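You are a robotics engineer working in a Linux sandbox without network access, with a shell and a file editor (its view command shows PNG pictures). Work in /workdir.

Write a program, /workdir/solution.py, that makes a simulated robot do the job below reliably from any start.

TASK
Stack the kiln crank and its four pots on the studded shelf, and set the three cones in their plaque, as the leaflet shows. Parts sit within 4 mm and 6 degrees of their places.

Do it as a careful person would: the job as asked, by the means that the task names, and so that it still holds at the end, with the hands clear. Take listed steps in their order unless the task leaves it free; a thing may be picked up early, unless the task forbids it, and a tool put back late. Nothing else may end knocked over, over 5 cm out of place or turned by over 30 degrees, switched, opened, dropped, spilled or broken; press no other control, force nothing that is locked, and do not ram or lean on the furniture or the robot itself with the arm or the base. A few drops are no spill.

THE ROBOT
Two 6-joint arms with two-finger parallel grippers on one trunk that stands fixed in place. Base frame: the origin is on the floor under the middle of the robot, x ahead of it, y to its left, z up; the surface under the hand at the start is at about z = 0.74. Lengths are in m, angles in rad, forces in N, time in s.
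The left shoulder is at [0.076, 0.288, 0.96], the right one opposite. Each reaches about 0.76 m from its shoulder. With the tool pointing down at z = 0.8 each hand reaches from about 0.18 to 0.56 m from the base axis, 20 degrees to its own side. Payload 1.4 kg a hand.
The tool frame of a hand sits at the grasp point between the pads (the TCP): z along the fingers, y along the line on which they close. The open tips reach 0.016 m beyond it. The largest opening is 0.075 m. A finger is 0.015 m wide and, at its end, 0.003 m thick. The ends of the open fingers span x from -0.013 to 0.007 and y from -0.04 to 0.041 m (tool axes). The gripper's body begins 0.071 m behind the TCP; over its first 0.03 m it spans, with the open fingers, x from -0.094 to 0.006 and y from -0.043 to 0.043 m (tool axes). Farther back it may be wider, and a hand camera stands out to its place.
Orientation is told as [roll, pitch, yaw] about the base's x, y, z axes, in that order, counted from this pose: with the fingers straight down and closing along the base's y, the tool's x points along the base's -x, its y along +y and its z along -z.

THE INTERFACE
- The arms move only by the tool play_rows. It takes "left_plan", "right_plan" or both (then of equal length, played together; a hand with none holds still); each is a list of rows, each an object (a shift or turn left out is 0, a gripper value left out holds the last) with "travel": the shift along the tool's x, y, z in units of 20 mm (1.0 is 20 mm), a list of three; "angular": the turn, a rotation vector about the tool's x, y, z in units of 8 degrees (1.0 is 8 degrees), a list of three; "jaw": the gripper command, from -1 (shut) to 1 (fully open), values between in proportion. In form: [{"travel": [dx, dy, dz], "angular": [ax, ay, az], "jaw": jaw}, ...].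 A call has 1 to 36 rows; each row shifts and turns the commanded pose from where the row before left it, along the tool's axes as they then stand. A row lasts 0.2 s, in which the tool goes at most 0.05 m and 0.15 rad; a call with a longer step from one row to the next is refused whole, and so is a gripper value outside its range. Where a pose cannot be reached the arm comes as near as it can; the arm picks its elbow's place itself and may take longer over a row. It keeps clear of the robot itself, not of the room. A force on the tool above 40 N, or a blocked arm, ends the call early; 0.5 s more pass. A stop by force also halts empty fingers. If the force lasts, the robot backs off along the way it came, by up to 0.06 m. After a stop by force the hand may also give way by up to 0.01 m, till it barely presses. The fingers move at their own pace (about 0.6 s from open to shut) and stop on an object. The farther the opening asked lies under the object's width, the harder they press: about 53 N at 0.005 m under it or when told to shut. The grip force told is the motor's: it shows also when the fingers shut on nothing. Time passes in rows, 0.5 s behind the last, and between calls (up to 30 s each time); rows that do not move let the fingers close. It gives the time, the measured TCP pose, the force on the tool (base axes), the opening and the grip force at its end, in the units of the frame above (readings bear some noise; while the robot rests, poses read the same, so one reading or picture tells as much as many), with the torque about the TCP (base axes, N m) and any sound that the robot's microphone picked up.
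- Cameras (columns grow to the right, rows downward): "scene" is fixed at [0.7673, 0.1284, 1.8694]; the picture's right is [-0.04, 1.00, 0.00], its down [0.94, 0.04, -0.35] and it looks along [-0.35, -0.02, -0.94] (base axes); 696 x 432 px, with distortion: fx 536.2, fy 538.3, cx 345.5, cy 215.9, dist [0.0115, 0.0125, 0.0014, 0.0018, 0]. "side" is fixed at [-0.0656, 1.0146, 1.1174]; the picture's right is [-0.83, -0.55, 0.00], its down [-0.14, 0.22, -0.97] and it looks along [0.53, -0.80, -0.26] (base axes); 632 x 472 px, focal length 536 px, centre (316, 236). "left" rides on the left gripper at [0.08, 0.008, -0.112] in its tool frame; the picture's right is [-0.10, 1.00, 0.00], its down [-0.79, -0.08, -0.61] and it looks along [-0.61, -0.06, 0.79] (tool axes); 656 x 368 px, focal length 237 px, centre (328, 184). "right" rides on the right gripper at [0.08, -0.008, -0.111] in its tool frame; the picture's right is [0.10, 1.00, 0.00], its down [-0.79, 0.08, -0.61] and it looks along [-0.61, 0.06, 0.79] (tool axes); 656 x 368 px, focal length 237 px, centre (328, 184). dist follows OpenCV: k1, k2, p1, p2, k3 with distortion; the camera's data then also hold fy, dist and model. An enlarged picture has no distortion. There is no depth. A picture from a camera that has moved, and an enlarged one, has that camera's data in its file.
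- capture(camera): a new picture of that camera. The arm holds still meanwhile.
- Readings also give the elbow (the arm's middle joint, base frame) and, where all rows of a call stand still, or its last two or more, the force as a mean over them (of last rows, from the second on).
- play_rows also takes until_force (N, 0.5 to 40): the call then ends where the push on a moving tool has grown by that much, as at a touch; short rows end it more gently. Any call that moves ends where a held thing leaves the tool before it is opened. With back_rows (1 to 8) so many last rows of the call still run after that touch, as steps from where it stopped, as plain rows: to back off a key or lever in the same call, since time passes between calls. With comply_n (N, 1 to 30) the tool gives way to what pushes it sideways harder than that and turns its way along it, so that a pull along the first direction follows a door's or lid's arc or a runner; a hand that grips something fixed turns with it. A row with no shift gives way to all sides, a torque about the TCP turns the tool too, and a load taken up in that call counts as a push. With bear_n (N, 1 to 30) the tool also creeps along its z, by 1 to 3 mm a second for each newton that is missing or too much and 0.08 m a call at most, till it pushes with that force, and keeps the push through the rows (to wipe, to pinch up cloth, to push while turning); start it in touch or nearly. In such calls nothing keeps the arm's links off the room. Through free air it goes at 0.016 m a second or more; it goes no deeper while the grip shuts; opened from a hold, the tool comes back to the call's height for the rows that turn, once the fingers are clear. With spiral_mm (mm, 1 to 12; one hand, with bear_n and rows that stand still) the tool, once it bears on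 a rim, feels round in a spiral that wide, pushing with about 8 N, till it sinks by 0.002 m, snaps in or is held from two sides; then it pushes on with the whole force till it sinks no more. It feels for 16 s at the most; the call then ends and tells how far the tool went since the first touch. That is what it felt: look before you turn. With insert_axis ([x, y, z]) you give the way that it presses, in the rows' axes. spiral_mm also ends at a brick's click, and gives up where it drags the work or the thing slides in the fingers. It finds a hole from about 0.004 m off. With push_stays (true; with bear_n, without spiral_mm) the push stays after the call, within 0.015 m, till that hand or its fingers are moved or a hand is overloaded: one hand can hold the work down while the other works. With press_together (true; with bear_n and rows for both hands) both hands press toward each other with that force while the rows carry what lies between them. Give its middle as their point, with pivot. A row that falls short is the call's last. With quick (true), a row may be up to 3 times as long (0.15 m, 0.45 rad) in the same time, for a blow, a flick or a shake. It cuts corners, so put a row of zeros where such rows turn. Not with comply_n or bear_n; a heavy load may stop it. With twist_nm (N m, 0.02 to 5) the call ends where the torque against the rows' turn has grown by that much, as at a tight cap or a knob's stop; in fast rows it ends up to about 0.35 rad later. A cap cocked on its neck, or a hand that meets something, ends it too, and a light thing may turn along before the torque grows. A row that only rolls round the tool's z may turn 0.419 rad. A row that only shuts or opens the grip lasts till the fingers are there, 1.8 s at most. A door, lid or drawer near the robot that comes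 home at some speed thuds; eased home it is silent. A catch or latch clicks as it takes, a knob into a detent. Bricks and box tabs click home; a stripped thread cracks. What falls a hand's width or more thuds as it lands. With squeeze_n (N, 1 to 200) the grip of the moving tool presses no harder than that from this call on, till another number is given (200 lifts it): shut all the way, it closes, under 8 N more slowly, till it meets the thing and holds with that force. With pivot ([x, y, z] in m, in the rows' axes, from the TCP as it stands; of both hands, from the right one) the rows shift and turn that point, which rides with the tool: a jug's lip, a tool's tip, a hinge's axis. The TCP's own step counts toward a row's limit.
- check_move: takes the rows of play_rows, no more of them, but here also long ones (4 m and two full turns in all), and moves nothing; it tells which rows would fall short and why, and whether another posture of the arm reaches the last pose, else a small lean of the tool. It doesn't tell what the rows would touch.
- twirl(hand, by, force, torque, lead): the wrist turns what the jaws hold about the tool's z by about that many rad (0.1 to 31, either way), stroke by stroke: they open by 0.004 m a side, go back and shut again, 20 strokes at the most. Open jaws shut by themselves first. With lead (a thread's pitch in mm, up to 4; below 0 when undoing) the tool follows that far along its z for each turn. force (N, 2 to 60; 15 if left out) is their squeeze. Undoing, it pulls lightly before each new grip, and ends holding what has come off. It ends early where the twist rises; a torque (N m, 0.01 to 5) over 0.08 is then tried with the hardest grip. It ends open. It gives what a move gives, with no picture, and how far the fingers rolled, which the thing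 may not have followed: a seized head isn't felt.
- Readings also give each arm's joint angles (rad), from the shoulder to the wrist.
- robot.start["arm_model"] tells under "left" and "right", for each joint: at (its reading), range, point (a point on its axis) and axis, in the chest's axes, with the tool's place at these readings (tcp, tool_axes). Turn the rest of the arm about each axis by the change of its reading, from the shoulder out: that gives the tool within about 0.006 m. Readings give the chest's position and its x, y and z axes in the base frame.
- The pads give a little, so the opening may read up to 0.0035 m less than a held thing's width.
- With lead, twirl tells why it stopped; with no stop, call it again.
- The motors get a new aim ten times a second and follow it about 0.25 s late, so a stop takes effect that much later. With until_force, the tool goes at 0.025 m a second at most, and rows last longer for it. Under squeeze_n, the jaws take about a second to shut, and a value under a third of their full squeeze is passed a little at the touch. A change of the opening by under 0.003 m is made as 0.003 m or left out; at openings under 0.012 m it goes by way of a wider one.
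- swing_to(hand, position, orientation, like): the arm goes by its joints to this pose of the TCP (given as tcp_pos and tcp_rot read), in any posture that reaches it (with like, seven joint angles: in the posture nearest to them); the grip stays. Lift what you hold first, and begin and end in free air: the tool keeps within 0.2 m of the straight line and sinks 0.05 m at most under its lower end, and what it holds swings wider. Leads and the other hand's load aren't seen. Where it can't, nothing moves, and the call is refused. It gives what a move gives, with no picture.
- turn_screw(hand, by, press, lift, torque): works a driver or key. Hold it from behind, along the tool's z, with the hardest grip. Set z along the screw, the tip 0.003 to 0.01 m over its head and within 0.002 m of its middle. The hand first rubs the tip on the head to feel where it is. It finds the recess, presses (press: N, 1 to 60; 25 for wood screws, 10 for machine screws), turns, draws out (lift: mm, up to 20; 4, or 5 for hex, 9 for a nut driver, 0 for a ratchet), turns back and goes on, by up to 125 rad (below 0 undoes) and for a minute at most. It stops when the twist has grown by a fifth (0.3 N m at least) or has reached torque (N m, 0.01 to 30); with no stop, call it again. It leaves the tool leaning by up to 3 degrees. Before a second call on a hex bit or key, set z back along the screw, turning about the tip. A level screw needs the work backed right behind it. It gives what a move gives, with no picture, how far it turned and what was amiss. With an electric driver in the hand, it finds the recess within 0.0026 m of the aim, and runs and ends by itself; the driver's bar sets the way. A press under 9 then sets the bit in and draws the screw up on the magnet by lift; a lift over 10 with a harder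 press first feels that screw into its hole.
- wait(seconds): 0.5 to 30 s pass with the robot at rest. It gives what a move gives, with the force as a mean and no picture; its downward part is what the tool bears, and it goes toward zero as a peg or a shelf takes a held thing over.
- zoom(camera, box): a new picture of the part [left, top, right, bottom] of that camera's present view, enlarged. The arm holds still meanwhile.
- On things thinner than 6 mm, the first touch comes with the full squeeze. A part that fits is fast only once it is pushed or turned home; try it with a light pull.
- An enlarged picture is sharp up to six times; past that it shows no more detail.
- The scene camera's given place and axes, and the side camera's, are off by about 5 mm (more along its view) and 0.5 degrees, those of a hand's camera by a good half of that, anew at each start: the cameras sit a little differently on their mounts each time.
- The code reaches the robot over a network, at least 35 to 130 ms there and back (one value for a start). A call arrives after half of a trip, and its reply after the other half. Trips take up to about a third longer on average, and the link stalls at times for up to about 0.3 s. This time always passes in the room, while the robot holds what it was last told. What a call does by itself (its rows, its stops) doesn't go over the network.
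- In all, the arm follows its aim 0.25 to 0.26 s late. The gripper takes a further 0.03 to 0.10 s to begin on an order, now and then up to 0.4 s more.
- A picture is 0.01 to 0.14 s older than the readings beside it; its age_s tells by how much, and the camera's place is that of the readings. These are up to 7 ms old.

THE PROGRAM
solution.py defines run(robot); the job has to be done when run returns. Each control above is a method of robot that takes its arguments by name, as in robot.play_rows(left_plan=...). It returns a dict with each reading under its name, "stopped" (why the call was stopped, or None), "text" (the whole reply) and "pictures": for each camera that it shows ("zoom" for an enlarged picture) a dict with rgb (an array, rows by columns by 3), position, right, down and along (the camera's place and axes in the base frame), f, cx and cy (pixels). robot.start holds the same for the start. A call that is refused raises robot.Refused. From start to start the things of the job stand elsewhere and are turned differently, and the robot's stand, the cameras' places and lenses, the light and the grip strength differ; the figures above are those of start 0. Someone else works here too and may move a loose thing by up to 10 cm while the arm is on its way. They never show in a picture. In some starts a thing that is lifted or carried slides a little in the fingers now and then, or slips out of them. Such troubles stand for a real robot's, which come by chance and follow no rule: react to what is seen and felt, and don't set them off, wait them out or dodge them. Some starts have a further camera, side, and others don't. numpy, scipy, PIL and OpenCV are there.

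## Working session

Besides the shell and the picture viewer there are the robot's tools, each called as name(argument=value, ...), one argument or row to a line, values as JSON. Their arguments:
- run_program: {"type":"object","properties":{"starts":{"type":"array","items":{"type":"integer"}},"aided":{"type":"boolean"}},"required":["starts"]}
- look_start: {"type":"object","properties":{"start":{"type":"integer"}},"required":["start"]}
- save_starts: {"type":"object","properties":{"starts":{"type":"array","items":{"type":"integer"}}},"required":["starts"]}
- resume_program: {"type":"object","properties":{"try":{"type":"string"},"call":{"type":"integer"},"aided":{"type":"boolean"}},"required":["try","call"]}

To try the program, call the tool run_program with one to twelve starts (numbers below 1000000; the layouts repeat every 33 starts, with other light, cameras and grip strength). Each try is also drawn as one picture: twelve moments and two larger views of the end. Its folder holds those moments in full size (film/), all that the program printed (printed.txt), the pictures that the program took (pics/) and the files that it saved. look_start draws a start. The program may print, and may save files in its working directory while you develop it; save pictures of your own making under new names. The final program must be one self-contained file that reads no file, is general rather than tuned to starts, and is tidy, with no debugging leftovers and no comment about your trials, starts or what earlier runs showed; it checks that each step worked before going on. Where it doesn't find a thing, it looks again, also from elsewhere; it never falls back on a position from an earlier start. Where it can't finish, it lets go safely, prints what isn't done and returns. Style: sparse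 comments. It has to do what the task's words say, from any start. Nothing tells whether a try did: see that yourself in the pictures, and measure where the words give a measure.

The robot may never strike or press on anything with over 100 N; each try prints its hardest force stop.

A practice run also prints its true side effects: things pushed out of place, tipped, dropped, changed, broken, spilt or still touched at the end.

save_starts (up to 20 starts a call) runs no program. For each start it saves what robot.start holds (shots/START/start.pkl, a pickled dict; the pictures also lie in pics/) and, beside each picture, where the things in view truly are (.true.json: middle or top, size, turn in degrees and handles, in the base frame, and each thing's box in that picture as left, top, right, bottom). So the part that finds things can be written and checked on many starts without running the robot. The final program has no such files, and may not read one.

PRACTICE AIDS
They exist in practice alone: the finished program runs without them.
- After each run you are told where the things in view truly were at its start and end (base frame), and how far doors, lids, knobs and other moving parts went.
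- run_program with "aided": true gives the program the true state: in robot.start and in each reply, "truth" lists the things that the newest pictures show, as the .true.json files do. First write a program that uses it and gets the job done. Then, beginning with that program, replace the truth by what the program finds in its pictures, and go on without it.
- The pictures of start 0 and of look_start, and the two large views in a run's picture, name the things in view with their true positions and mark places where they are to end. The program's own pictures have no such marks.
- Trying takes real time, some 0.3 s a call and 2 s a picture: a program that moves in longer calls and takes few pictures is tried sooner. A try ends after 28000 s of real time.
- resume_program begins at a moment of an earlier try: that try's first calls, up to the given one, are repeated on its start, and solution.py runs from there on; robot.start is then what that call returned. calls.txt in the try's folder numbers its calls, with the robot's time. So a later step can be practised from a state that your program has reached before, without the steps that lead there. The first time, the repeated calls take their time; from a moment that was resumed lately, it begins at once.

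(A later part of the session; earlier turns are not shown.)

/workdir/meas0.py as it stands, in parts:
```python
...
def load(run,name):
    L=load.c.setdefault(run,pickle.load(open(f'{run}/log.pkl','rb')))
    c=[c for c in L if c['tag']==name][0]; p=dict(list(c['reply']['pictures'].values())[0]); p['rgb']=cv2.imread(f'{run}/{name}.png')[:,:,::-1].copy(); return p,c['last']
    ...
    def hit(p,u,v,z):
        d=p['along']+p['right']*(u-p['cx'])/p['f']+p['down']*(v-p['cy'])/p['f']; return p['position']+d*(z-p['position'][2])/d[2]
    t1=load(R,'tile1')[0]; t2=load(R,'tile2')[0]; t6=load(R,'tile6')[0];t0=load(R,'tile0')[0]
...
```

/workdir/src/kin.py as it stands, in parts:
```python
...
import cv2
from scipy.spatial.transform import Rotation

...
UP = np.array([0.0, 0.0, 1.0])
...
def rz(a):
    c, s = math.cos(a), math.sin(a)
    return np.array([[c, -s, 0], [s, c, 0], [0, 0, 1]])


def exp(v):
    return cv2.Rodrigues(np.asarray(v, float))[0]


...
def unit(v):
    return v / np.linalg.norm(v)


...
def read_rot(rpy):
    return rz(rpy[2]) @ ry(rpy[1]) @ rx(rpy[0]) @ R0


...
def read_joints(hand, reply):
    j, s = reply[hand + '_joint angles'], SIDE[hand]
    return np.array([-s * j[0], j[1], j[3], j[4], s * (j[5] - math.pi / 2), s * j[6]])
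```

View /workdir/tmp/m1.png

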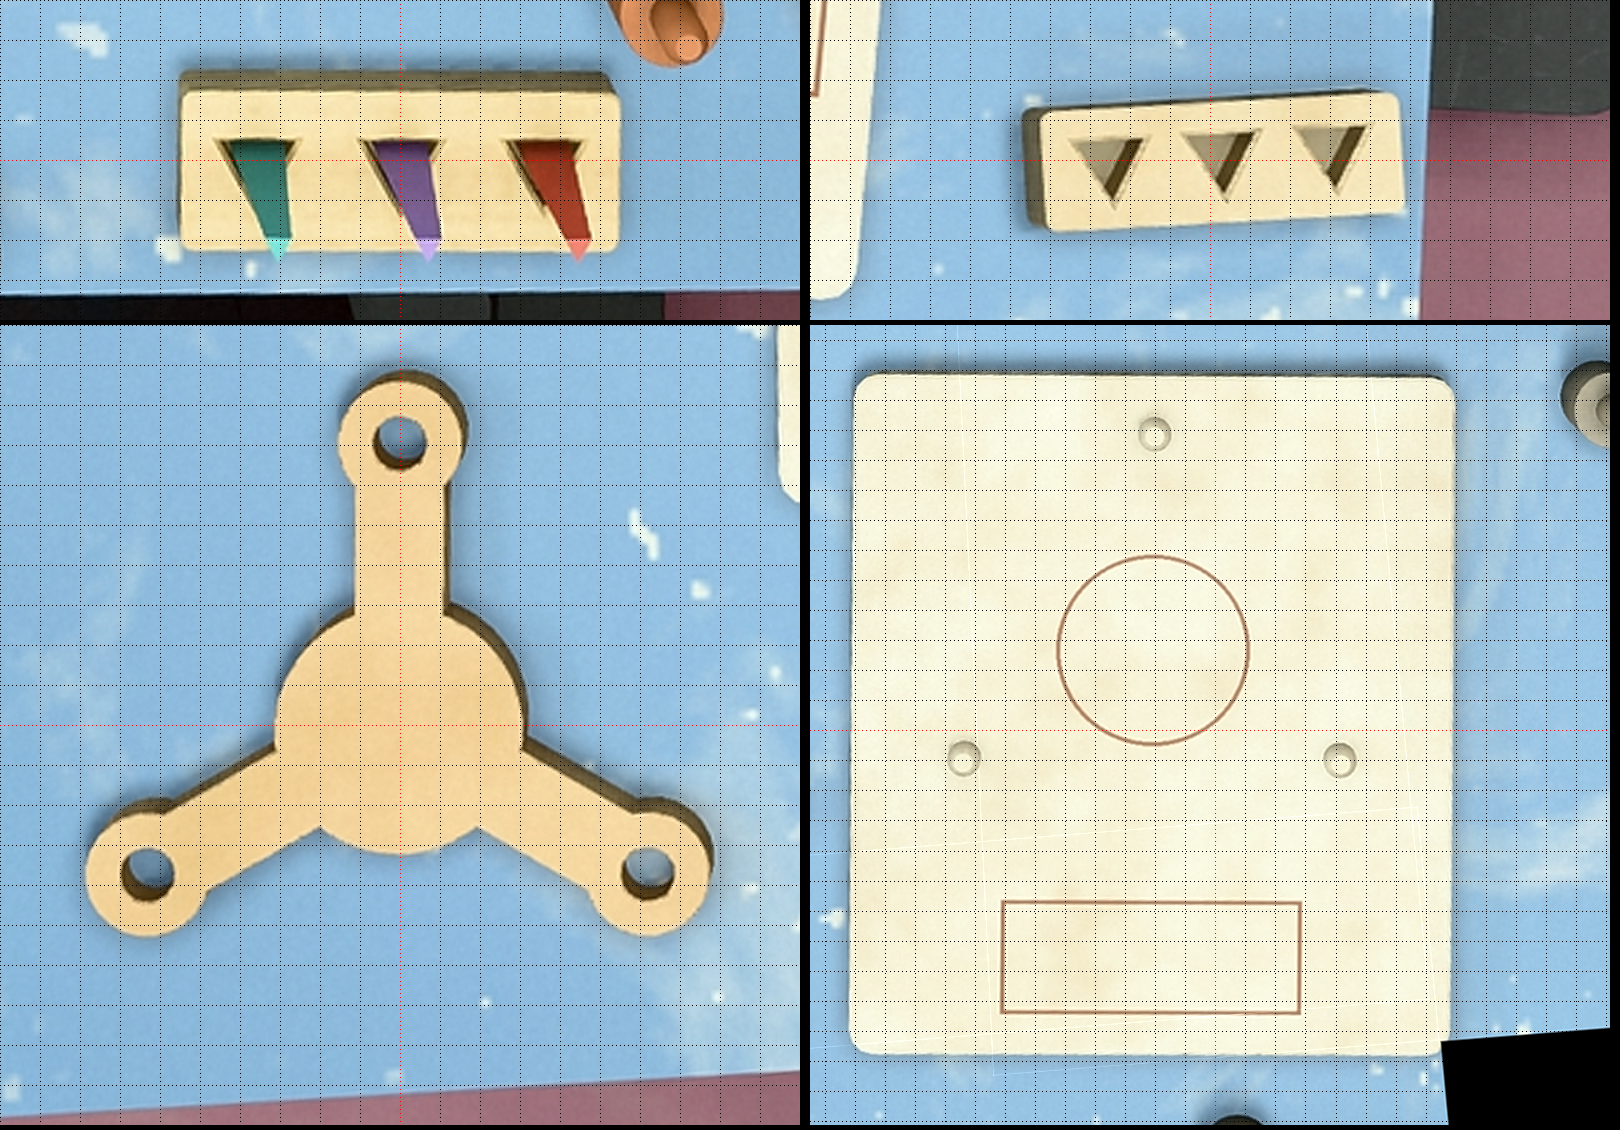

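```bash
cd /workdir; cat > src/shapes.py <<'E'
from kin import *

TABLE = 0.74
STEP = 0.0006
RING = 0.072
PLATE = 0.012
THIRDS = [math.pi / 2 + k * 2 * math.pi / 3 for k in range(3)]
STUDS = [RING * np.array([math.cos(a), math.sin(a), 0.0]) for a in THIRDS]


def polygon(r, n, turn=0.0, at=(0.0, 0.0)):
    a = turn + np.arange(n) * 2 * math.pi / n
    return np.c_[np.cos(a), np.sin(a)] * r + np.asarray(at)[:2]


def oblong(hx, hy, at=(0.0, 0.0), turn=0.0):
    corners = np.array([[hx, hy], [-hx, hy], [-hx, -hy], [hx, -hy]])
    return corners @ rz(turn)[:2, :2].T + np.asarray(at)[:2]


def lifted(xy, z):
    return np.c_[xy, np.full(len(xy), z)]


class Solid:
    """The convex hull of some points, as planes."""

    def __init__(self, corners):
        self.corners = np.asarray(corners, float)
        planes = ConvexHull(self.corners).equations
        self.planes = planes[np.unique(planes.round(5), axis=0, return_index=True)[1]]
        self.middle = (self.corners.min(0) + self.corners.max(0)) / 2
        self.radius = np.linalg.norm(self.corners - self.middle, axis=1).max()

    def depth(self, pts):
        """Distance outside (a lower bound near corners), negative inside."""
        return (pts @ self.planes[:, :3].T + self.planes[:, 3]).max(1)

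    def hides(self, eye, pts, grow):
        """Which sight lines from eye to pts pass through the solid."""
        ray = pts - eye
        length = np.linalg.norm(ray, axis=1)
        along = np.clip(ray @ (self.middle - eye) / length ** 2, 0, 1)
        near = np.linalg.norm(eye + along[:, None] * ray - self.middle, axis=1) < self.radius + 0.005
        if near.any():
            start = self.planes[:, :3] @ eye + self.planes[:, 3] - grow
            rate = ray[near] @ self.planes[:, :3].T
            t = -start / np.where(np.abs(rate) < 1e-12, 1e-12, rate)
            enter = np.maximum(np.where(rate < 0, t, -1e9).max(1), 0)
            leave = np.minimum(np.where(rate >= 0, t, 1e9).min(1), 1)
            near[near] = enter < leave
        return near


class Shape:
    """Edges, turned walls and convex solids of a part, in its own frame (origin under its middle)."""

    def __init__(self):
        self.rows, self.walls, self.balls, self.solids = [], [], [], []

    def line(self, a, b, ink=0.0, trim=0.0):
        a, b = np.asarray(a, float), np.asarray(b, float)
        length, d = np.linalg.norm(b - a), unit(b - a)
        s = np.arange(trim + STEP / 2, length - trim, STEP)[:, None]
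        self.rows.append(np.c_[a + s * d, np.tile(d, (len(s), 1)), np.full(len(s), ink)])

    def outline(self, xy, z, ink=0.0, trim=0.001):
        pts = lifted(xy, z)
        for a, b in zip(pts, np.roll(pts, -1, 0)):
            self.line(a, b, ink, trim)

    def arc(self, at, z, r, first=0.0, last=2 * math.pi, ink=0.0):
        a = np.arange(first, last, STEP / r)
        c, s = np.cos(a), np.sin(a)
        self.rows.append(np.c_[at[0] + r * c, at[1] + r * s, 0 * a + z, -s, c, 0 * a, 0 * a + ink])

    def prism(self, xy, z0, z1, top=None):
        self.solids.append(Solid(np.vstack([lifted(xy, z0), lifted(xy if top is None else top, z1)])))

    def turned(self, at, z0, z1, r0, r1):
        self.walls.append((at[0], at[1], z0, z1, r0, r1))
        self.prism(polygon(r0, 14, 0, at), z0, z1, polygon(r1, 14, 0, at))

    def slab(self, hx, hy, height, corner, at=(0.0, 0.0)):
        inner = oblong(hx - corner, hy - corner, at)
        for z in (0.0, height):
            self.outline(oblong(hx, hy, at), z, trim=corner)
        for k, c in enumerate(inner):
            self.arc(c, height, corner, k * math.pi / 2, (k + 1) * math.pi / 2)
        self.prism(np.vstack([polygon(corner, 8, 0, c) for c in inner]), 0, height)

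    def peg(self, at, z0, z1, z2, r, tip):
        self.turned(at, z0, z1, r, r)
        self.turned(at, z1, z2, r, tip)
        self.arc(at, z0, r)
        self.arc(at, z2, tip)

    def done(self):
        self.edges = np.vstack(self.rows)
        corners = np.vstack([s.corners for s in self.solids])
        self.height = corners[:, 2].max()
        self.radius = np.hypot(corners[:, 0], corners[:, 1]).max()
        return self

    def contours(self, eye):
        """Edge samples (point, tangent, ink width), with the outlines of round walls as seen from eye."""
        rows = [self.edges]
        for x, y, z0, z1, r0, r1 in self.walls:
            z = np.arange(z0 + STEP / 2, z1, STEP)
            slope = (r1 - r0) / (z1 - z0)
            r = r0 + slope * (z - z0)
            c = (r0 + slope * (eye[2] - z0)) / max(math.hypot(eye[0] - x, eye[1] - y), 1e-6)
            for sign in (1, -1) if abs(c) < 1 else ():
                a = math.atan2(eye[1] - y, eye[0] - x) + sign * math.acos(c)
                d = unit(np.array([slope * math.cos(a), slope * math.sin(a), 1.0]))
                rows.append(np.c_[x + r * math.cos(a), y + r * math.sin(a), z, np.tile(d, (len(z), 1)), 0 * z])
        for z, r, squash, z0, z1 in self.balls:
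            scale = np.array([r, r, r * squash])
            e = (eye - z * UP) / scale
            u = unit(np.cross(e, [0.3, 0.2, 0.1]))
            v = unit(np.cross(e, u))
            a = np.arange(0, 2 * math.pi, STEP / r)[:, None]
            pts = (e / (e @ e) + math.sqrt(1 - 1 / (e @ e)) * (np.cos(a) * u + np.sin(a) * v)) * scale + z * UP
            tan = (np.cos(a) * v - np.sin(a) * u) * scale / r
            rows.append(np.c_[pts, tan, 0 * a][(pts[:, 2] > z0) & (pts[:, 2] < z1)])
        return np.vstack(rows)


def make_shelf(hx=0.1, hy=0.113, shift=-0.021, top=PLATE, circle=0.0315, ring=RING, place=-0.102, px=0.0495, py=0.0185,
               r=0.0055, tip=0.0028, z1=0.007, z2=0.012):
    s = Shape()
    s.slab(hx, hy, top, 0.008, (0, shift))
    s.arc((0, 0), top, circle, ink=0.001)
    s.outline(oblong(px, py, (0, place)), top, ink=0.001, trim=0.002)
    for at in STUDS:
        s.peg(at * ring / RING, top, top + z1, top + z2, r, tip)
    return s.done()


def make_pillar(body, r=0.0125, peg=0.0055, tip=0.0028, z1=0.015, z2=0.02):
    s = Shape()
    s.turned((0, 0), 0, body, r, r)
    s.arc((0, 0), 0, r)
    s.arc((0, 0), body, r)
    s.peg((0, 0), body, body + z1, body + z2, peg, tip)
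    return s.done()


def make_pot(height, r, inner):
    s = Shape()
    s.turned((0, 0), 0, height, r, r)
    for z, radius in ((0, r), (height, r), (height, inner)):
        s.arc((0, 0), z, radius)
    return s.done()


def make_bowl(height=0.04, r=0.027, middle=0.02, squash=1.0, rim=0.02, inner=0.018):
    s = Shape()
    s.balls.append((middle, r, squash, 0.002, height - 0.001))
    s.arc((0, 0), height, inner)
    s.arc((0, 0), height, rim)
    levels = np.linspace(0, height, 6)
    radii = r * np.sqrt(np.clip(1 - ((levels - middle) / (r * squash)) ** 2, 0.1, 1))
    s.solids.append(Solid(np.vstack([lifted(polygon(a, 12), z) for z, a in zip(levels, radii)])))
    return s.done()


def make_setter(top=PLATE, hub=0.031, half=0.011, eye=0.015, hole=0.0066, ring=RING):
    s = Shape()
    s.prism(polygon(hub, 20), 0, top)
    gap, neck = math.asin(half / hub) + 0.04, math.asin(half / eye) + 0.08
    for a, at in zip(THIRDS, STUDS):
        at = at * ring / RING
        s.prism(oblong(ring / 2, half, at / 2, a), 0, top)
        s.prism(polygon(eye, 14, 0, at), 0, top)
        s.arc(at, top, hole)
        for z in (0, top):
            s.arc((0, 0), z, hub, a + gap, a + 2 * math.pi / 3 - gap)
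            s.arc(at, z, eye, a - math.pi + neck, a + math.pi - neck)
            for y in (half, -half):
                s.line(rz(a) @ [hub, y, z], rz(a) @ [ring - 0.0115, y, z])
    return s.done()


def make_holder(hx, hy, top, pitch, socket, shift=0.0):
    s = Shape()
    s.slab(hx, hy, top, 0.003)
    for k in (-1, 0, 1):
        s.outline(polygon(socket, 3, -math.pi / 2, (k * pitch, shift)), top)
    return s.done()


def make_cone(height=0.055, foot=0.009, tip=0.0035):
    s = Shape()
    low, high = polygon(foot, 3, -math.pi / 2), polygon(tip, 3, -math.pi / 2)
    s.prism(low, 0, height, high)
    s.outline(low, 0)
    s.outline(high, height, trim=0.0005)
    for a, b in zip(lifted(low, 0), lifted(high, height)):
        s.line(a, b)
    return s.done()


class Body:
    """A shape at a pose in the room."""

    def __init__(self, kind, shape, p, R=None):
        self.kind, self.shape = kind, shape
        self.p, self.R = np.array(p, float), np.eye(3) if R is None else np.array(R, float)

    @property
    def yaw(self):
        return math.atan2(self.R[1, 0], self.R[0, 0])

    def at(self, local):
        return np.asarray(local) @ self.R.T + self.p

    def local(self, pts):
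        return (np.asarray(pts) - self.p) @ self.R

    def copy(self, p=None, R=None):
        return Body(self.kind, self.shape, self.p if p is None else p, self.R if R is None else R)
E
sed -i 's/^from scipy.spatial.transform import Rotation/from scipy.spatial import ConvexHull\nfrom scipy.spatial.transform import Rotation/' src/kin.py
cat > src/vision.py <<'E'
from shapes import *


def lookup(image, uv):
    """Bilinear values of an image at an array of pixel places."""
    flat = uv.reshape(-1, 2).astype(np.float32)
    count = len(flat)
    if count == 0:
        return np.zeros(uv.shape[:-1] + image.shape[2:], np.float32)
    flat = np.vstack([flat, np.zeros((-count % 1024, 2), np.float32)]).reshape(-1, 1024, 2)
    out = cv2.remap(image, flat, None, cv2.INTER_LINEAR, borderMode=cv2.BORDER_REPLICATE)
    return out.reshape((-1,) + image.shape[2:])[:count].reshape(uv.shape[:-1] + image.shape[2:])


class Eye:
    """A camera pose; R holds the picture's right, down and along as columns."""

    def __init__(self, p, R):
        self.p, self.R = np.array(p, float), np.array(R, float)


def eye_of(picture):
    u, _, vt = np.linalg.svd(np.c_[picture['right'], picture['down'], picture['along']])
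    return Eye(picture['position'], u @ vt)


class View:
    """One undistorted picture, taken from an eye."""

    def __init__(self, picture, eye):
        self.eye, self.f = eye, float(picture['f'])
        self.centre = np.array([picture['cx'], picture['cy']]) - 0.5
        self.rgb = np.ascontiguousarray(picture['rgb'][:, :, :3]).astype(np.float32)
        self.size = np.array(self.rgb.shape[1::-1])
        self.lab = cv2.cvtColor(cv2.GaussianBlur(self.rgb, (0, 0), 0.8) / 255, cv2.COLOR_RGB2Lab)
        self.maps = {}

    def pixels(self, c):
        return self.centre + self.f * c[..., :2] / np.maximum(c[..., 2:], 1e-3)

    def project(self, pts):
        return self.pixels((np.asarray(pts) - self.eye.p) @ self.eye.R)

    def inside(self, uv, border=3):
        return ((uv > border) & (uv < self.size - 1 - border)).all(-1)

    def on_level(self, uv, z):
        d = np.c_[(np.atleast_2d(uv) - self.centre) / self.f, np.ones(len(np.atleast_2d(uv)))] @ self.eye.R.T
        return self.eye.p + d * ((z - self.eye.p[2]) / d[:, 2:])

    def edge_map(self, spread):
        """Edge strength in eight directions, stacked downward and smeared by some pixels."""
        spread = max(1, int(round(spread)))
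        if spread not in self.maps:
            gx, gy = (cv2.Sobel(self.lab, cv2.CV_32F, *d, scale=0.125) for d in ((1, 0), (0, 1)))
            xx, yy, xy = (gx * gx).sum(2), (gy * gy).sum(2), (gx * gy).sum(2)
            size, angle = np.sqrt(xx + yy), 0.5 * np.arctan2(2 * xy, xx - yy)
            size = size ** 2 / (size ** 2 + 9)
            disc = cv2.getStructuringElement(cv2.MORPH_ELLIPSE, (2 * (spread // 2) + 1,) * 2)
            layers = [size * np.cos(angle - k * math.pi / 8) ** 12 for k in range(8)]
            layers = np.array([cv2.GaussianBlur(cv2.dilate(a, disc), (0, 0), 0.6 * spread) for a in layers], np.float32)
            self.maps[spread] = np.vstack(layers - 0.7 * layers.mean(0))
        return self.maps[spread]


def hidden(eye, pts, blockers, owner=None):
    """Which points lie behind a body; the gripper's solids count a little larger than they are."""
    out = np.zeros(len(pts), bool)
    for b in blockers:
        e, local = b.local(eye.p), b.local(pts)
        grow = 0.001 if b.kind == 'gripper' else -0.00025
        for solid in b.shape.solids:
            out |= solid.hides(e, local, grow)
    return out


class Trace:
    """The edge samples of one body that one view should show."""

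    def __init__(self, view, body, blockers, gap=4.0):
        self.view, self.body = view, body
        rows = body.shape.contours(body.local(view.eye.p))
        self.pts, self.tan, self.ink = rows[:, :3], rows[:, 3:6], rows[:, 6]
        uv, _, depth, stretch = self.image()
        walked = np.floor(np.cumsum(np.minimum(stretch * STEP / gap, 1)))
        self.keep(view.inside(uv) & (depth > 0.03) & (np.diff(walked, prepend=-1) > 0))
        if len(self.pts):
            self.keep(~hidden(view.eye, body.at(self.pts), [body] + [b for b in blockers if b is not body]))

    def keep(self, mask):
        self.pts, self.tan, self.ink = self.pts[mask], self.tan[mask], self.ink[mask]

    def image(self):
        """Pixels, edge normals, depths and pixels per metre along the edge."""
        v = self.view
        c = (self.body.at(self.pts) - v.eye.p) @ v.eye.R
        t = self.tan @ self.body.R.T @ v.eye.R
        z = np.maximum(c[:, 2:], 1e-3)
        d = v.f * (t[:, :2] - c[:, :2] * t[:, 2:] / z) / z
        stretch = np.linalg.norm(d, axis=1) + 1e-9
        return v.pixels(c), np.c_[-d[:, 1], d[:, 0]] / stretch[:, None], c[:, 2], stretch

    def match(self, reach):
        """Looks along each normal for the best edge (or ink line) within reach pixels."""
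        uv, n, depth, _ = self.image()
        reach = int(math.ceil(reach))
        t = np.arange(-reach - 1, reach + 2.0)
        side = np.array([-1.5, 0, 1.5])[None, None, :, None] * np.c_[n[:, 1], -n[:, 0]][:, None, None]
        line = uv[:, None, None] + t[None, :, None, None] * n[:, None, None] + side
        half = np.where(self.ink > 0, self.ink * self.view.f / depth * 0.5 + 1.5, 0.75)
        off = half[:, None, None, None] * n[:, None, None]
        a, b = (lookup(self.view.lab, line + s * off).mean(2) for s in (1, -1))
        g = np.linalg.norm(a - b, axis=2) / 1.5
        inked = self.ink > 0
        if inked.any():
            mid = lookup(self.view.lab, line[inked]).mean(2)
            g[inked] = np.maximum((a[inked] + b[inked])[..., 0] / 2 - mid[..., 0], 0) / 2
        lo, mid, hi = g[:, :-2], g[:, 1:-1], g[:, 2:]
        worth = (mid >= lo) * (mid > hi) * mid / (mid + 4) * np.exp(-(t[1:-1] / reach) ** 2 * 1.2)
        k = worth.argmax(1)
        lo, mid, hi, worth = (x[np.arange(len(k)), k] for x in (lo, mid, hi, worth))
        shift = t[1:-1][k] + np.clip(0.5 * (lo - hi) / np.minimum(lo - 2 * mid + hi, -1e-6), -0.5, 0.5)
        self.found, self.normal = uv + shift[:, None] * n, n
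        self.weight = (worth > 0) * mid ** 2 / (mid ** 2 + 4)

    def misses(self):
        return ((self.found - self.view.project(self.body.at(self.pts))) * self.normal).sum(1)

    def slopes(self, about):
        """Change of each sample along its normal, in pixels, for a shift of the body and a turn about a point."""
        v, world = self.view, self.body.at(self.pts)
        c = (world - v.eye.p) @ v.eye.R
        g = np.c_[self.normal, -(self.normal * c[:, :2]).sum(1) / c[:, 2]] * (v.f / c[:, 2:]) @ v.eye.R.T
        return np.c_[g, np.cross(world - about, g)], c[:, 2]


def spread_of(shift=0.0, lift=0.0, lean=0.0, turn=0.0):
    """A square root of a pose covariance, with a column for each freedom."""
    sizes = np.array([shift, shift, lift, lean, lean, turn])
    return np.diag(sizes)[:, sizes > 0]


class Fit:
    """Moves an eye and some loose bodies, each within its spread, till their edges lie on the pictures' edges."""

    def __init__(self, views, bodies, loose, eye_spread, blockers=(), riders=(), gap=4.0):
        self.views, self.bodies, self.eye, self.gap = views, list(bodies), views[0].eye, gap
        self.blockers, self.riders = list(bodies) + list(blockers), list(riders)
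        self.spreads = [(self.eye, eye_spread)] + list(loose.items())
        self.slots, count = {}, 0
        for thing, spread in self.spreads:
            self.slots[thing] = (slice(count, count + spread.shape[1]), spread)
            count += spread.shape[1]
        self.x = np.zeros(count)
        self.home = {t: (t.p.copy(), t.R.copy()) for t in list(self.slots) + self.riders}
        self.trace()

    def trace(self):
        traces = (Trace(v, b, self.blockers, self.gap) for v in self.views for b in self.bodies)
        self.traces = [t for t in traces if len(t.pts)]

    def twist(self, thing):
        if thing not in self.slots:
            return np.zeros(6)
        part, spread = self.slots[thing]
        return spread @ self.x[part]

    def place(self):
        for thing, (p, R) in self.home.items():
            d = self.twist(thing)
            thing.p, thing.R = p + d[:3], exp(d[3:]) @ R
        p, R = self.home[self.eye]
        turn = self.eye.R @ R.T
        for b in self.riders:
            b.p, b.R = self.eye.p + turn @ (b.p - p), turn @ b.R

    def sweep(self, thing, twists, spread, bodies=None):
        """Tries many twists of the eye or of one body, keeps the best and returns its score."""
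        chosen = bodies or ([b for b in self.bodies if b not in self.riders] if thing is self.eye else [thing])
        turns = Rotation.from_rotvec(twists[:, 3:]).as_matrix().astype(np.float32)
        score, count = np.zeros(len(twists)), 1e-6
        traces = [t for t in self.traces if t.body in chosen]
        skip = 1 + sum(len(t.pts) for t in traces) * len(twists) // 2500000
        for t in traces:
            v, (_, n, _, _) = t.view, t.image()
            arm = (t.body.at(t.pts[::skip]) - thing.p).astype(np.float32)
            if thing is self.eye:
                c = (arm - twists[:, None, :3].astype(np.float32)) @ (turns @ v.eye.R.astype(np.float32))
            else:
                c = (arm @ turns.transpose(0, 2, 1) + (thing.p - v.eye.p + twists[:, None, :3])) @ v.eye.R
            uv = v.pixels(c)
            seen = v.inside(uv, 1)
            uv[..., 1] += np.round(np.arctan2(n[::skip, 1], n[::skip, 0]) * 8 / math.pi) % 8 * v.size[1]
            score += (lookup(v.edge_map(spread), uv * seen[..., None]) * seen).sum(1)
            count += len(arm)
        part, factor = self.slots[thing]
        steps = twists @ np.linalg.pinv(factor).T
        best = np.argmax(score / count - 0.002 * ((steps + self.x[part]) ** 2).sum(1))
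        self.x[part] += steps[best]
        self.place()
        self.trace()
        return score[best] / count

    def settle(self, reaches=(6, 4, 3, 2)):
        self.info = np.eye(len(self.x))
        for i, reach in enumerate(reaches):
            if i == len(reaches) - 2:
                self.trace()
            for t in self.traces:
                t.match(reach)
            for cut in (1.0, 0.6, 0.4):
                self.info, pull = np.eye(len(self.x)), -self.x
                for t in self.traces:
                    J = np.zeros((len(t.pts), len(self.x)))
                    slopes, depth = t.slopes(self.eye.p)
                    if t.body not in self.riders:
                        part, spread = self.slots[self.eye]
                        J[:, part] = -slopes @ spread
                    if t.body in self.slots:
                        part, spread = self.slots[t.body]
                        J[:, part] = t.slopes(t.body.p)[0] @ spread
                    r = t.misses()
                    w = t.weight / (1 + (r / (cut * reach)) ** 2) ** 2 / (1.5 + (0.0005 * t.view.f / depth) ** 2)
                    self.info += J.T @ (w[:, None] * J)
                    pull = pull + J.T @ (w * r)
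                self.x = self.x + np.linalg.solve(self.info, pull)
                self.place()
        return self

    def covariance(self, thing):
        part, spread = self.slots[thing]
        return spread @ np.linalg.inv(self.info)[part, part] @ spread.T

    def support(self, bodies=None):
        """The share of the edge samples that lie on a clear edge, and their number."""
        good, count = 0.0, 0
        for t in self.traces:
            if bodies is None or t.body in bodies:
                t.match(3)
                slack = 0.9 + 0.0002 * t.view.f / t.image()[2]
                good += (t.weight * (np.abs(t.misses()) < slack)).sum()
                count += len(t.pts)
        return good / max(count, 1), count


def grid(*axes):
    """All combinations of six (half range, step) pairs, as twists."""
    ticks = [np.arange(-round(a[0] / a[1]), round(a[0] / a[1]) + 1) * a[1] if a else np.zeros(1) for a in axes]
    return np.stack(np.meshgrid(*ticks, indexing='ij'), -1).reshape(-1, len(axes))
E
cat > viz.py <<'E'
import sys; sys.path.insert(0,'/workdir/src')
from vision import *
def draw(view,traces,k=2,extra=None):
    im=cv2.resize(view.rgb[:,:,::-1].clip(0,255).astype('u1'),None,fx=k,fy=k,interpolation=cv2.INTER_CUBIC)
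    for t in traces:
        if t.view is not view: continue
        t.match(3); uv=t.image()[0]; ok=(np.abs(t.misses())<1.2)&(t.weight>0.4)
        for (u,v),o in zip((uv+0.5)*k-0.5,ok): cv2.circle(im,(int(round(u*8)),int(round(v*8))),6,(0,255,0) if o else (0,0,255),-1,cv2.LINE_AA,3)
    return im
def tile(ims,out,cols=2,scale=1):
    h=max(i.shape[0] for i in ims); w=max(i.shape[1] for i in ims); rows=(len(ims)+cols-1)//cols
    M=np.zeros((rows*h,cols*w,3),np.uint8)
    for k,i in enumerate(ims): M[(k//cols)*h:(k//cols)*h+i.shape[0],(k%cols)*w:(k%cols)*w+i.shape[1]]=i
    if scale!=1: M=cv2.resize(M,None,fx=scale,fy=scale,interpolation=cv2.INTER_AREA)
    cv2.imwrite(out,M)
E
cat > cal1.py <<'E'
from meas0 import *
from viz import *
import time
RUN='runs/006_start0'
SH=dict(shelf=make_shelf(),tall=make_pillar(0.07),short=make_pillar(0.04),setter=make_setter(),blue=make_pot(0.056,0.027,0.0235),pink=make_pot(0.03,0.028,0.0245),green=make_pot(0.03,0.028,0.0245),
  yellow=make_bowl(),plaque=make_holder(0.045,0.015,0.012,0.028,0.0118),rack=make_holder(0.055,0.02,0.012,0.036,0.0125))
def from_truth(T):
    B=[]
    for t in T:
        n=t['name']; k=[k for k in SH if k in n][0]; R=rz(np.radians(t['yaw'])); c=np.array(t['centre']); c[2]=t['foot_top_z'][0]
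        if k=='shelf': c=c+R@[0,0.021,0]
        if k=='setter': c=c+R@[0,-0.018,0]
        B.append(Body(k,SH[k],c,R))
    return B
if __name__=='__main__':
    T=json.load(open('shots/0/pics/000_scene.true.json'))['things']
    B=from_truth(T)
    pics=[load(RUN,'tile%d'%i)[0] for i in range(8)]
    eye=eye_of(pics[0]); V=[View(p,eye) for p in pics]
    t0=time.time()
    F=Fit(V,B,{b:spread_of(0.0005,0,0,0.008 if b.kind in('shelf','setter') else 0) for b in B},spread_of(0.008,0.012,0.012,0.012),gap=8)
    print(F.sweep(eye,grid(0,0,0,(0.025,0.004),(0.025,0.004),(0.02,0.01)),8),time.time()-t0)
    F.settle((12,8,6,4,3,2)); print(F.twist(eye),F.support(),time.time()-t0)
    for b in B: print(b.kind,(F.twist(b)*1000).round(1)[[0,1,5]],F.support([b]))
    def add(k,v,uv,z,yaw): p=v.on_level(uv,z)[0]; p[2]=TABLE; B.append(Body(k,SH[k],p,rz(np.radians(yaw)))); return B[-1]
    N=[add('rack',V[1],(326,155),0.752,-90),add('plaque',V[2],(263,184),0.752,186),add('yellow',V[0],(249,235),0.76,0)]
    F=Fit(V,B,{b:spread_of(0.003,0,0,0.1) for b in N},spread_of())
    for b in N: F.sweep(b,grid((0.006,0.001),(0.006,0.001),0,0,0,(0.15,0.03)),2)
    F.settle()
    for b in N: print(b.kind,b.p,np.degrees(b.yaw),F.support([b]))
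    pickle.dump(([(b.kind,b.p,b.R) for b in B],eye.p,eye.R),open('tmp/map0.pkl','wb'))
    tile([draw(V[i],F.traces,1.4) for i in (0,1,2,5)],'tmp/m1.png')
E
python3 cal1.py
```

```text
0.473240598317255 2.9303693771362305
[-0.0074 -0.002   0.0023 -0.0168 -0.0009  0.0019] (np.float32(0.9020749), 2863) 3.5271003246307373
shelf [-0.7 -0.5 -5.2] (np.float32(0.85270673), 691)
blue [-0.5 -0.1  0. ] (np.float32(0.7241132), 145)
tall [0.1 0.  0. ] (np.float32(0.9344537), 61)
tall [0.2 0.2 0. ] (np.float32(0.94886214), 92)
tall [-0.1  0.3  0. ] (np.float32(0.94877774), 94)
setter [ 0.3  0.1 -2.8] (np.float32(0.9709691), 408)
pink [ 0.2 -0.   0. ] (np.float32(0.7191721), 126)
short [ 0.1 -0.1  0. ] (np.float32(0.9555465), 82)
short [-0.3  0.2  0. ] (np.float32(0.9417884), 40)
short [0.3 0.2 0. ] (np.float32(0.94691044), 90)
setter [-0.1 -0.1 -2.4] (np.float32(0.9550676), 342)
green [ 0.3 -0.1  0. ] (np.float32(0.8140216), 114)
short [0.4 0.5 0. ] (np.float32(0.92704207), 162)
short [-0.2  0.   0. ] (np.float32(0.9385349), 80)
short [-0.1 -0.4  0. ] (np.float32(0.9282224), 86)
setter [ 0.1 -0.2  3.8] (np.float32(0.96959853), 250)
rack [ 0.3168 -0.0217  0.74  ] -90.46413402487133 (np.float32(0.74846476), 289)
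plaque [0.3368 0.2025 0.74  ] -173.69547701426222 (np.float32(0.5936124), 335)
yellow [ 0.3753 -0.3233  0.74  ] 0.0576183777429202 (np.float32(0.3965286), 167)
```

View /workdir/tmp/m1.png

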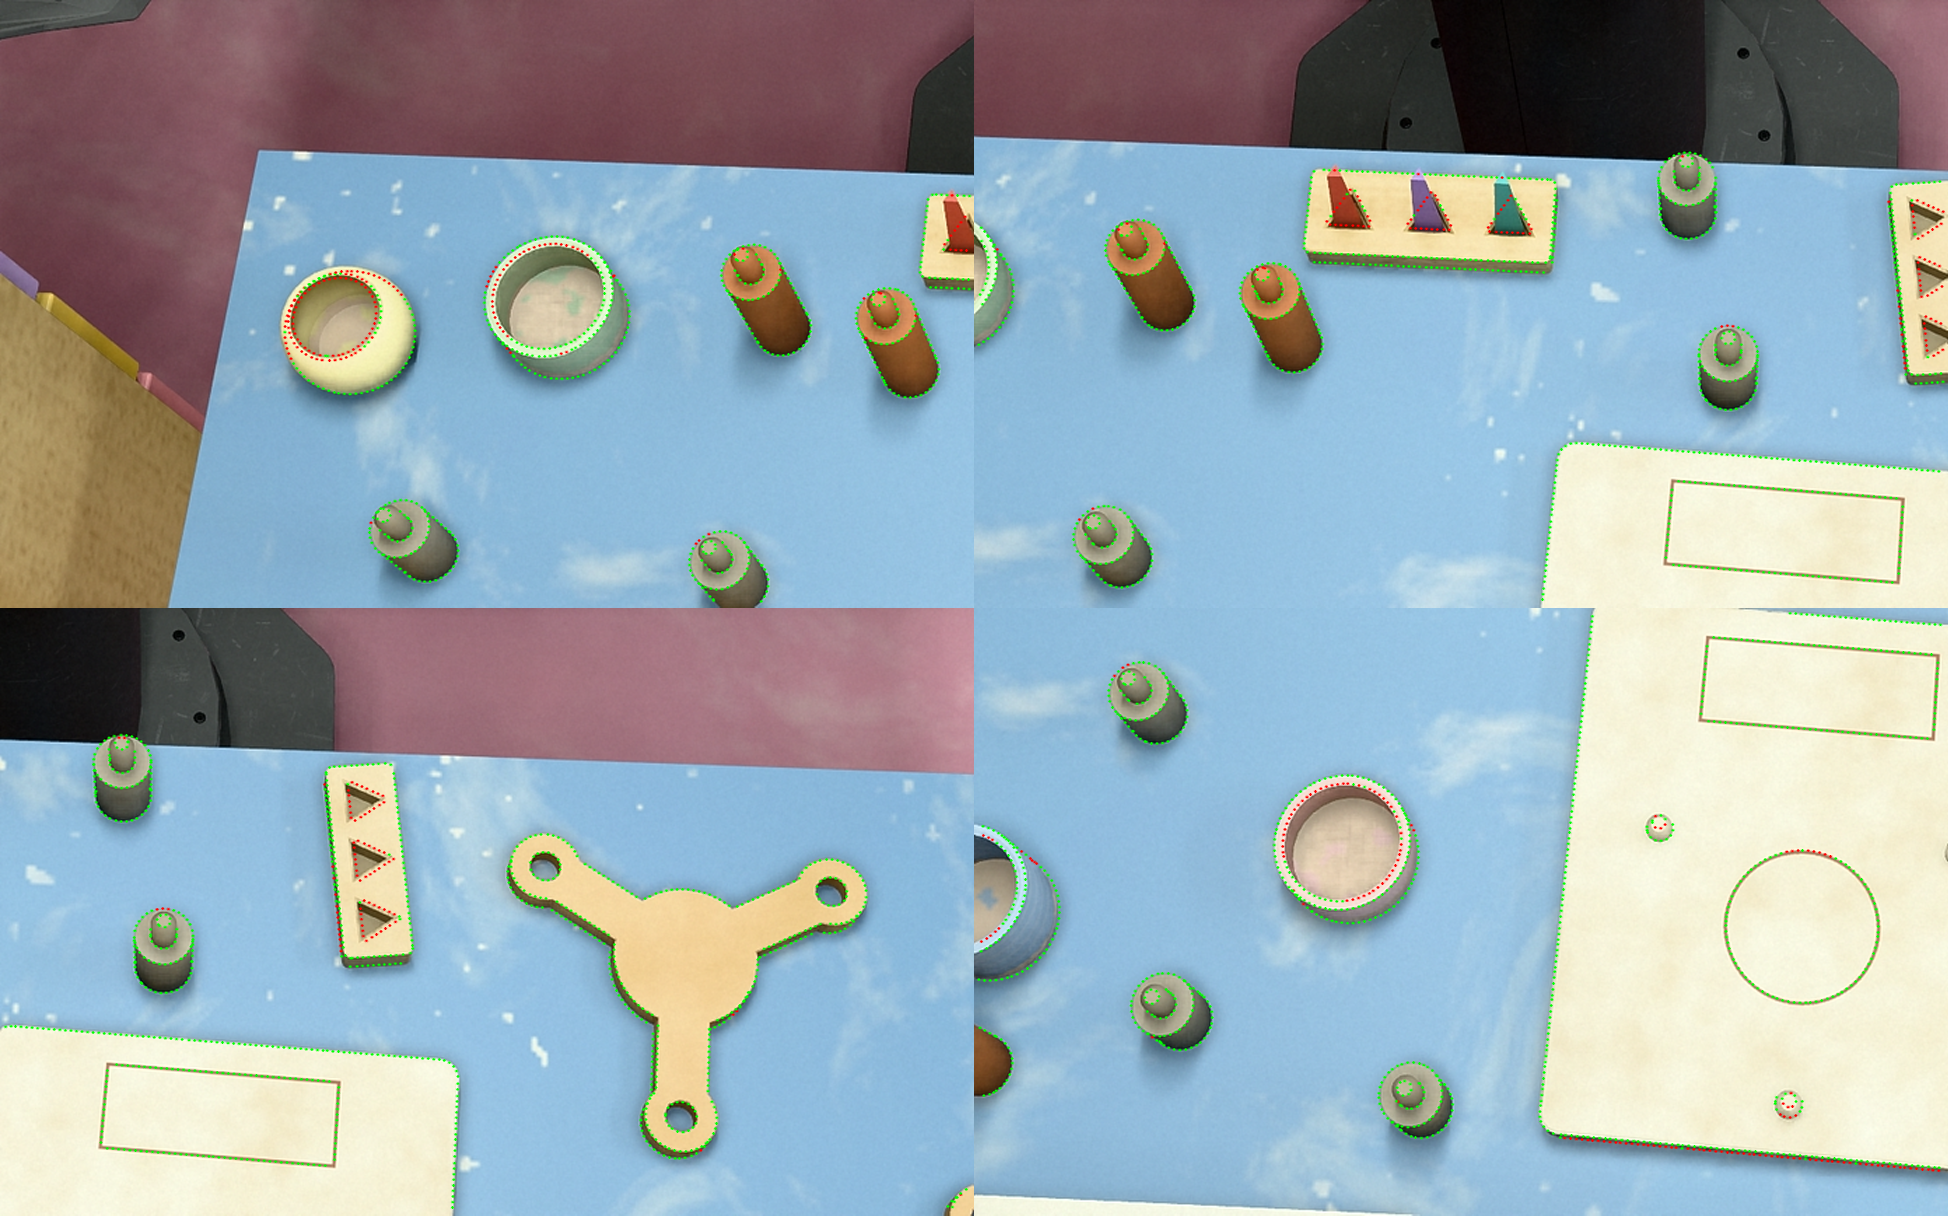

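```bash
cd /workdir; cat > cal2.py <<'E'
from cal1 import *
def rough_gripper(w):
    s=Shape(); s.line((0,0,0),(0,0,0.002))
    for sg in (1,-1):
        s.solids.append(Solid([(x,sg*(w/2+y),z) for x,y,z in [(-0.009,0,0.016),(0.006,0,0.016),(-0.009,0.003,0.016),(0.006,0.003,0.016),(0.008,0,-0.06),(0.008,0.03,-0.06),(-0.075,0,-0.06),(-0.075,0.03,-0.06)]]))
    s.prism(oblong(0.05,0.055,(-0.044,0)),-0.11,-0.056)
    return s.done()
def hand_poses(RUN,B,names=None,show=()):
    L=pickle.load(open(RUN+'/log.pkl','rb')); out=[]; ims=[]
    for c in L:
        if c['name'] not in('capture','zoom') or c['kw']['camera'] not in SIDE: continue
        h=c['kw']['camera']; pic,last=load(RUN,c['tag']); eye=eye_of(pic); e0=Eye(eye.p,eye.R); v=View(pic,eye)
        p,R=np.array(last[h+'_tcp_pos']),read_rot(last[h+'_tcp_rot'])
        G=Body('gripper',rough_gripper(last[h+'_width']),p,R)
        S=spread_of(0.01,0.01,0.06,0.06)
        F=Fit([v],B,{},S,[G],[G],gap=3)
        if sum(len(t.pts) for t in F.traces)<150: continue
        s1=F.sweep(eye,grid(0,0,0,(0.12,0.02),(0.12,0.02),(0.12,0.02)),6)
        s2=F.sweep(eye,grid((0.008,0.008),(0.008,0.008),(0.008,0.008),(0.04,0.01),(0.04,0.01),(0.04,0.01)),3)
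        F.settle((8,6,5,4,3,3,2,2)); sup=F.support(); d=F.twist(eye); C=F.covariance(eye)
        dl=np.r_[R.T@d[:3]*1000,np.degrees(R.T@d[3:])]
        out.append(dict(tag=c['tag'],h=h,p=p,R=R,e0=(e0.p,e0.R),e=(eye.p,eye.R),C=C,sup=sup,q=ik(h,p,R),qj=read_joints(h,last),force=last[h+'_force']))
        if c['tag'] in show: ims.append(draw(v,F.traces,1.5))
    if ims: tile(ims,'tmp/m1.png')
    return out
if __name__=='__main__':
    M,_,_=pickle.load(open('tmp/map0.pkl','rb')); B=[Body(k,SH[k],p,R) for k,p,R in M]
    out=hand_poses(RUN,B,show=('left00','left03','left10','right03'))
    pickle.dump(out,open('tmp/poses0.pkl','wb'))
    for o in out:
        if '_' in o['tag'] and o['tag'][-4:-2] not in ('02','05'): continue
        d=np.r_[(o['e'][0]-o['e0'][0])*1000,np.degrees(log(o['e'][1]@o['e0'][1].T))]
        print(o['tag'],'%.2f %d'%o['sup'],d.round(1),'q',o['q'].round(1))
E
time python3 cal2.py
```

```text
left00 0.92 409 [-3.1  4.  -3.2  1.3  0.1 -1.1] q [0.2 0.7 1.2 1.1 0.1 0.9]
left01 0.83 697 [ 5.5 -2.4 -4.4  0.8 -1.7 -1.1] q [-0.7  1.   0.6  1.4 -0.1 -0.6]
left02 0.75 904 [ 5.6  2.4 -1.6  2.1 -0.9 -0.8] q [-0.7  0.6  1.2  0.9  0.3  0.5]
left02_0 0.75 906 [ 4.3  1.2 -1.4  2.1 -0.8 -1. ] q [-0.7  0.6  1.2  0.9  0.3  0.5]
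left02_1 0.76 905 [ 4.4  1.2 -1.6  2.1 -0.8 -1. ] q [-0.7  0.6  1.2  0.9  0.3  0.5]
left03 0.76 932 [ 5.5  2.9 -2.   2.  -0.9 -0.9] q [-0.7  0.7  1.1  1.   0.3  0.7]
left04 0.71 853 [ 3.7  2.6  0.3  2.   0.  -0.6] q [ 0.1 -0.   2.2  0.4  0.   0. ]
left05 0.80 891 [-1.6  3.8 -5.5  1.7 -0.4 -1.8] q [0.2 0.3 1.6 1.2 0.  0.5]
left05_0 0.81 866 [-2.5  3.2 -6.   1.7 -0.6 -1.8] q [0.2 0.3 1.6 1.2 0.  0.5]
left05_1 0.80 891 [-2.1  4.3 -6.2  1.7 -0.6 -1.5] q [0.2 0.3 1.6 1.2 0.  0.5]
left06 0.75 1109 [-0.1  5.7 -4.9  1.6 -0.7 -1.4] q [-0.1  0.   1.9  1.1  0.1  0.6]
left07 0.77 1011 [-2.8  3.2 -6.3  1.8 -0.7 -1.7] q [-0.   0.4  1.5  1.3  0.   0.8]
left08 0.96 180 [-2.4  4.9 -0.3  1.3  0.3 -0.8] q [0.1 0.6 1.1 1.  0.4 0.8]
left09 0.80 1814 [ 4.8  3.  -4.6  1.  -1.2 -1.5] q [-0.1  0.7  1.2  1.3  0.  -0.2]
left10 0.70 1537 [ 5.   3.5 -2.   1.7 -0.9 -1.1] q [-0.4  0.4  1.8  0.8  0.1  0.2]
left11 0.93 529 [-0.   3.8 -1.3  1.9  0.2 -1.3] q [-0.2  0.6  1.2  0.9  0.3  0.7]
left12 0.76 1396 [ 0.9  1.6 -6.6  1.1 -1.6 -1.6] q [ 0.3  0.6  1.4  1.2  0.  -0.4]
left13 0.75 1225 [ 8.1 -0.9  0.4  1.7 -0.5 -1.1] q [ 0.   0.3  1.6  1.  -0.2 -0.7]
left14 0.70 716 [ 5.4  4.7  2.8  2.   0.3 -0.5] q [-0.1  0.1  2.1  0.2  0.1  0.1]
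left15 0.80 765 [ 5.4 -1.8 -5.2  0.8 -1.8 -1.1] q [-0.7  0.8  1.1  1.1 -0.1 -0.4]
left16 0.80 715 [ 2.6  4.6  2.   1.9 -0.1 -0.9] q [-0.3 -0.   1.9  0.6  0.4  0.5]
left17 0.80 400 [ 4.6  2.4 -1.   1.9 -0.  -1.2] q [-0.2  0.8  0.7  1.2  0.1  0.3]
left18 0.71 1035 [ 7.   1.9 -1.4  1.3 -1.  -0.3] q [-0.2 -0.2  2.2  0.6 -0.3 -0.5]
left19 0.95 514 [-4.4  4.8 -0.1  1.2  0.1 -1.2] q [0.  0.2 1.9 0.8 0.4 1. ]
left20 0.73 1047 [ 2.   1.7 -2.4  1.8 -0.5 -0.8] q [ 0.3  0.1  1.9  0.7 -0.2 -0.3]
left21 0.71 969 [ 6.   2.2 -4.3  1.2 -1.5 -0.4] q [-0.3 -0.3  2.2  0.7 -0.3 -0.5]
left22 0.91 239 [ 4.9  3.1  1.1  2.1 -0.9 -0.5] q [-0.4  1.   0.6  0.9  0.1  0.2]
left23 0.85 936 [ 3.8 -4.7 -1.9  1.1 -1.5 -0.9] q [-0.4  0.8  0.7  1.4 -0.3 -1. ]
left24 0.72 1162 [-0.2  5.4 -4.2  1.9 -1.  -1.2] q [-0.3  0.1  2.   0.6  0.3  0.5]
left25 0.78 596 [ 1.5  1.8 -5.1  1.2 -1.2 -0.4] q [ 0.   0.6  1.2  0.7 -0.3 -0.4]
left26 0.87 765 [ 6.2 -0.2  0.2  1.9 -1.5 -0.6] q [-0.8  0.2  1.7  0.5  0.   0. ]
left27 0.75 1737 [ 2.8  4.3 -3.4  1.4 -1.  -1.5] q [-0.3  0.3  1.8  0.9  0.   0.4]
left28 0.84 927 [ 5.7 -4.3  0.3  1.4 -2.1 -0.9] q [-0.8  0.4  1.6  0.8 -0.3 -0.7]
left29 0.97 239 [-1.7  4.8  0.1  1.2  0.4 -1. ] q [0.1 0.3 1.5 0.8 0.3 0.6]
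right00 0.86 575 [  0.3 -13.1  -3.4  -1.1   1.   -3.9] q [ 1.3  0.3  1.5  0.9 -0.1  0.4]
right01 0.97 249 [  0.1 -10.9  -2.2  -2.6   2.8  -3.1] q [1.1 0.1 1.8 0.5 0.3 0.7]
right02 0.74 1018 [-0.2 -1.5  0.7 -0.7  2.1 -3.4] q [ 0.9  0.3  1.4  0.8 -0.1 -0.4]
right02_0 0.76 1031 [-0.1 -1.4  0.2 -0.8  2.1 -3.4] q [ 0.9  0.3  1.4  0.8 -0.1 -0.4]
right02_1 0.76 1017 [-0.2 -1.5  0.9 -0.7  2.2 -3.4] q [ 0.8  0.3  1.4  0.8 -0.1 -0.4]
right03 0.78 956 [ 3.  -4.4 -1.   0.   1.8 -3.2] q [ 1.1 -0.1  2.   0.5 -0.3 -0.6]
right04 0.77 609 [ -2.3 -11.7  -8.4  -0.6   2.8  -3.5] q [ 1.  -0.1  2.   0.4  0.1  0.3]
right06 0.96 402 [-0.6 -8.6  0.7 -2.4  1.7 -3.4] q [1.1 0.9 0.3 1.4 0.1 0.5]
right11 0.87 370 [ -1.5 -10.4  -4.8  -3.1   1.5  -3.3] q [0.8 0.5 0.8 1.5 0.5 2. ]
right12 0.96 239 [ 0.1 -6.9 -3.  -1.5  4.1 -2.6] q [0.7 0.3 1.1 0.8 0.4 0.8]
right14 0.88 486 [ -4.6 -11.9  -6.   -0.5   2.4  -3.4] q [ 1.  -0.   1.7  0.7 -0.   0.6]
right15 0.94 251 [ -0.1 -10.   -3.2  -0.8   3.8  -2.4] q [ 0.9 -0.5  2.3  0.3  0.2  0.5]
right22 0.83 826 [-2.  -3.9 -2.1 -0.5  1.9 -3.5] q [ 0.8  0.3  1.1  1.2 -0.   0.2]
right23 0.82 883 [-1.8 -5.  -2.1 -0.5  2.7 -3.4] q [0.5 0.  1.4 1.2 0.1 1.2]
right24 0.85 490 [ -1.5 -12.2  -6.1  -1.1   3.   -3.3] q [ 0.9 -0.4  2.   0.8  0.2  0.9]
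right27 0.84 893 [-1.8 -8.9 -8.3 -1.1  3.4 -3.4] q [ 0.4 -0.   1.5  1.2  0.5  2.1]
right28 0.79 834 [-3.5 -5.7 -1.3 -0.2  2.7 -3.5] q [ 0.5 -0.2  1.7  1.   0.1  0.6]
right29 0.89 259 [  0.2 -14.1  -2.9  -1.2   2.5  -3. ] q [ 1.3 -0.5  2.2  0.5 -0.1  0.5]
real	1m15.516s
user	1m20.032s
sys	0m5.202s
```

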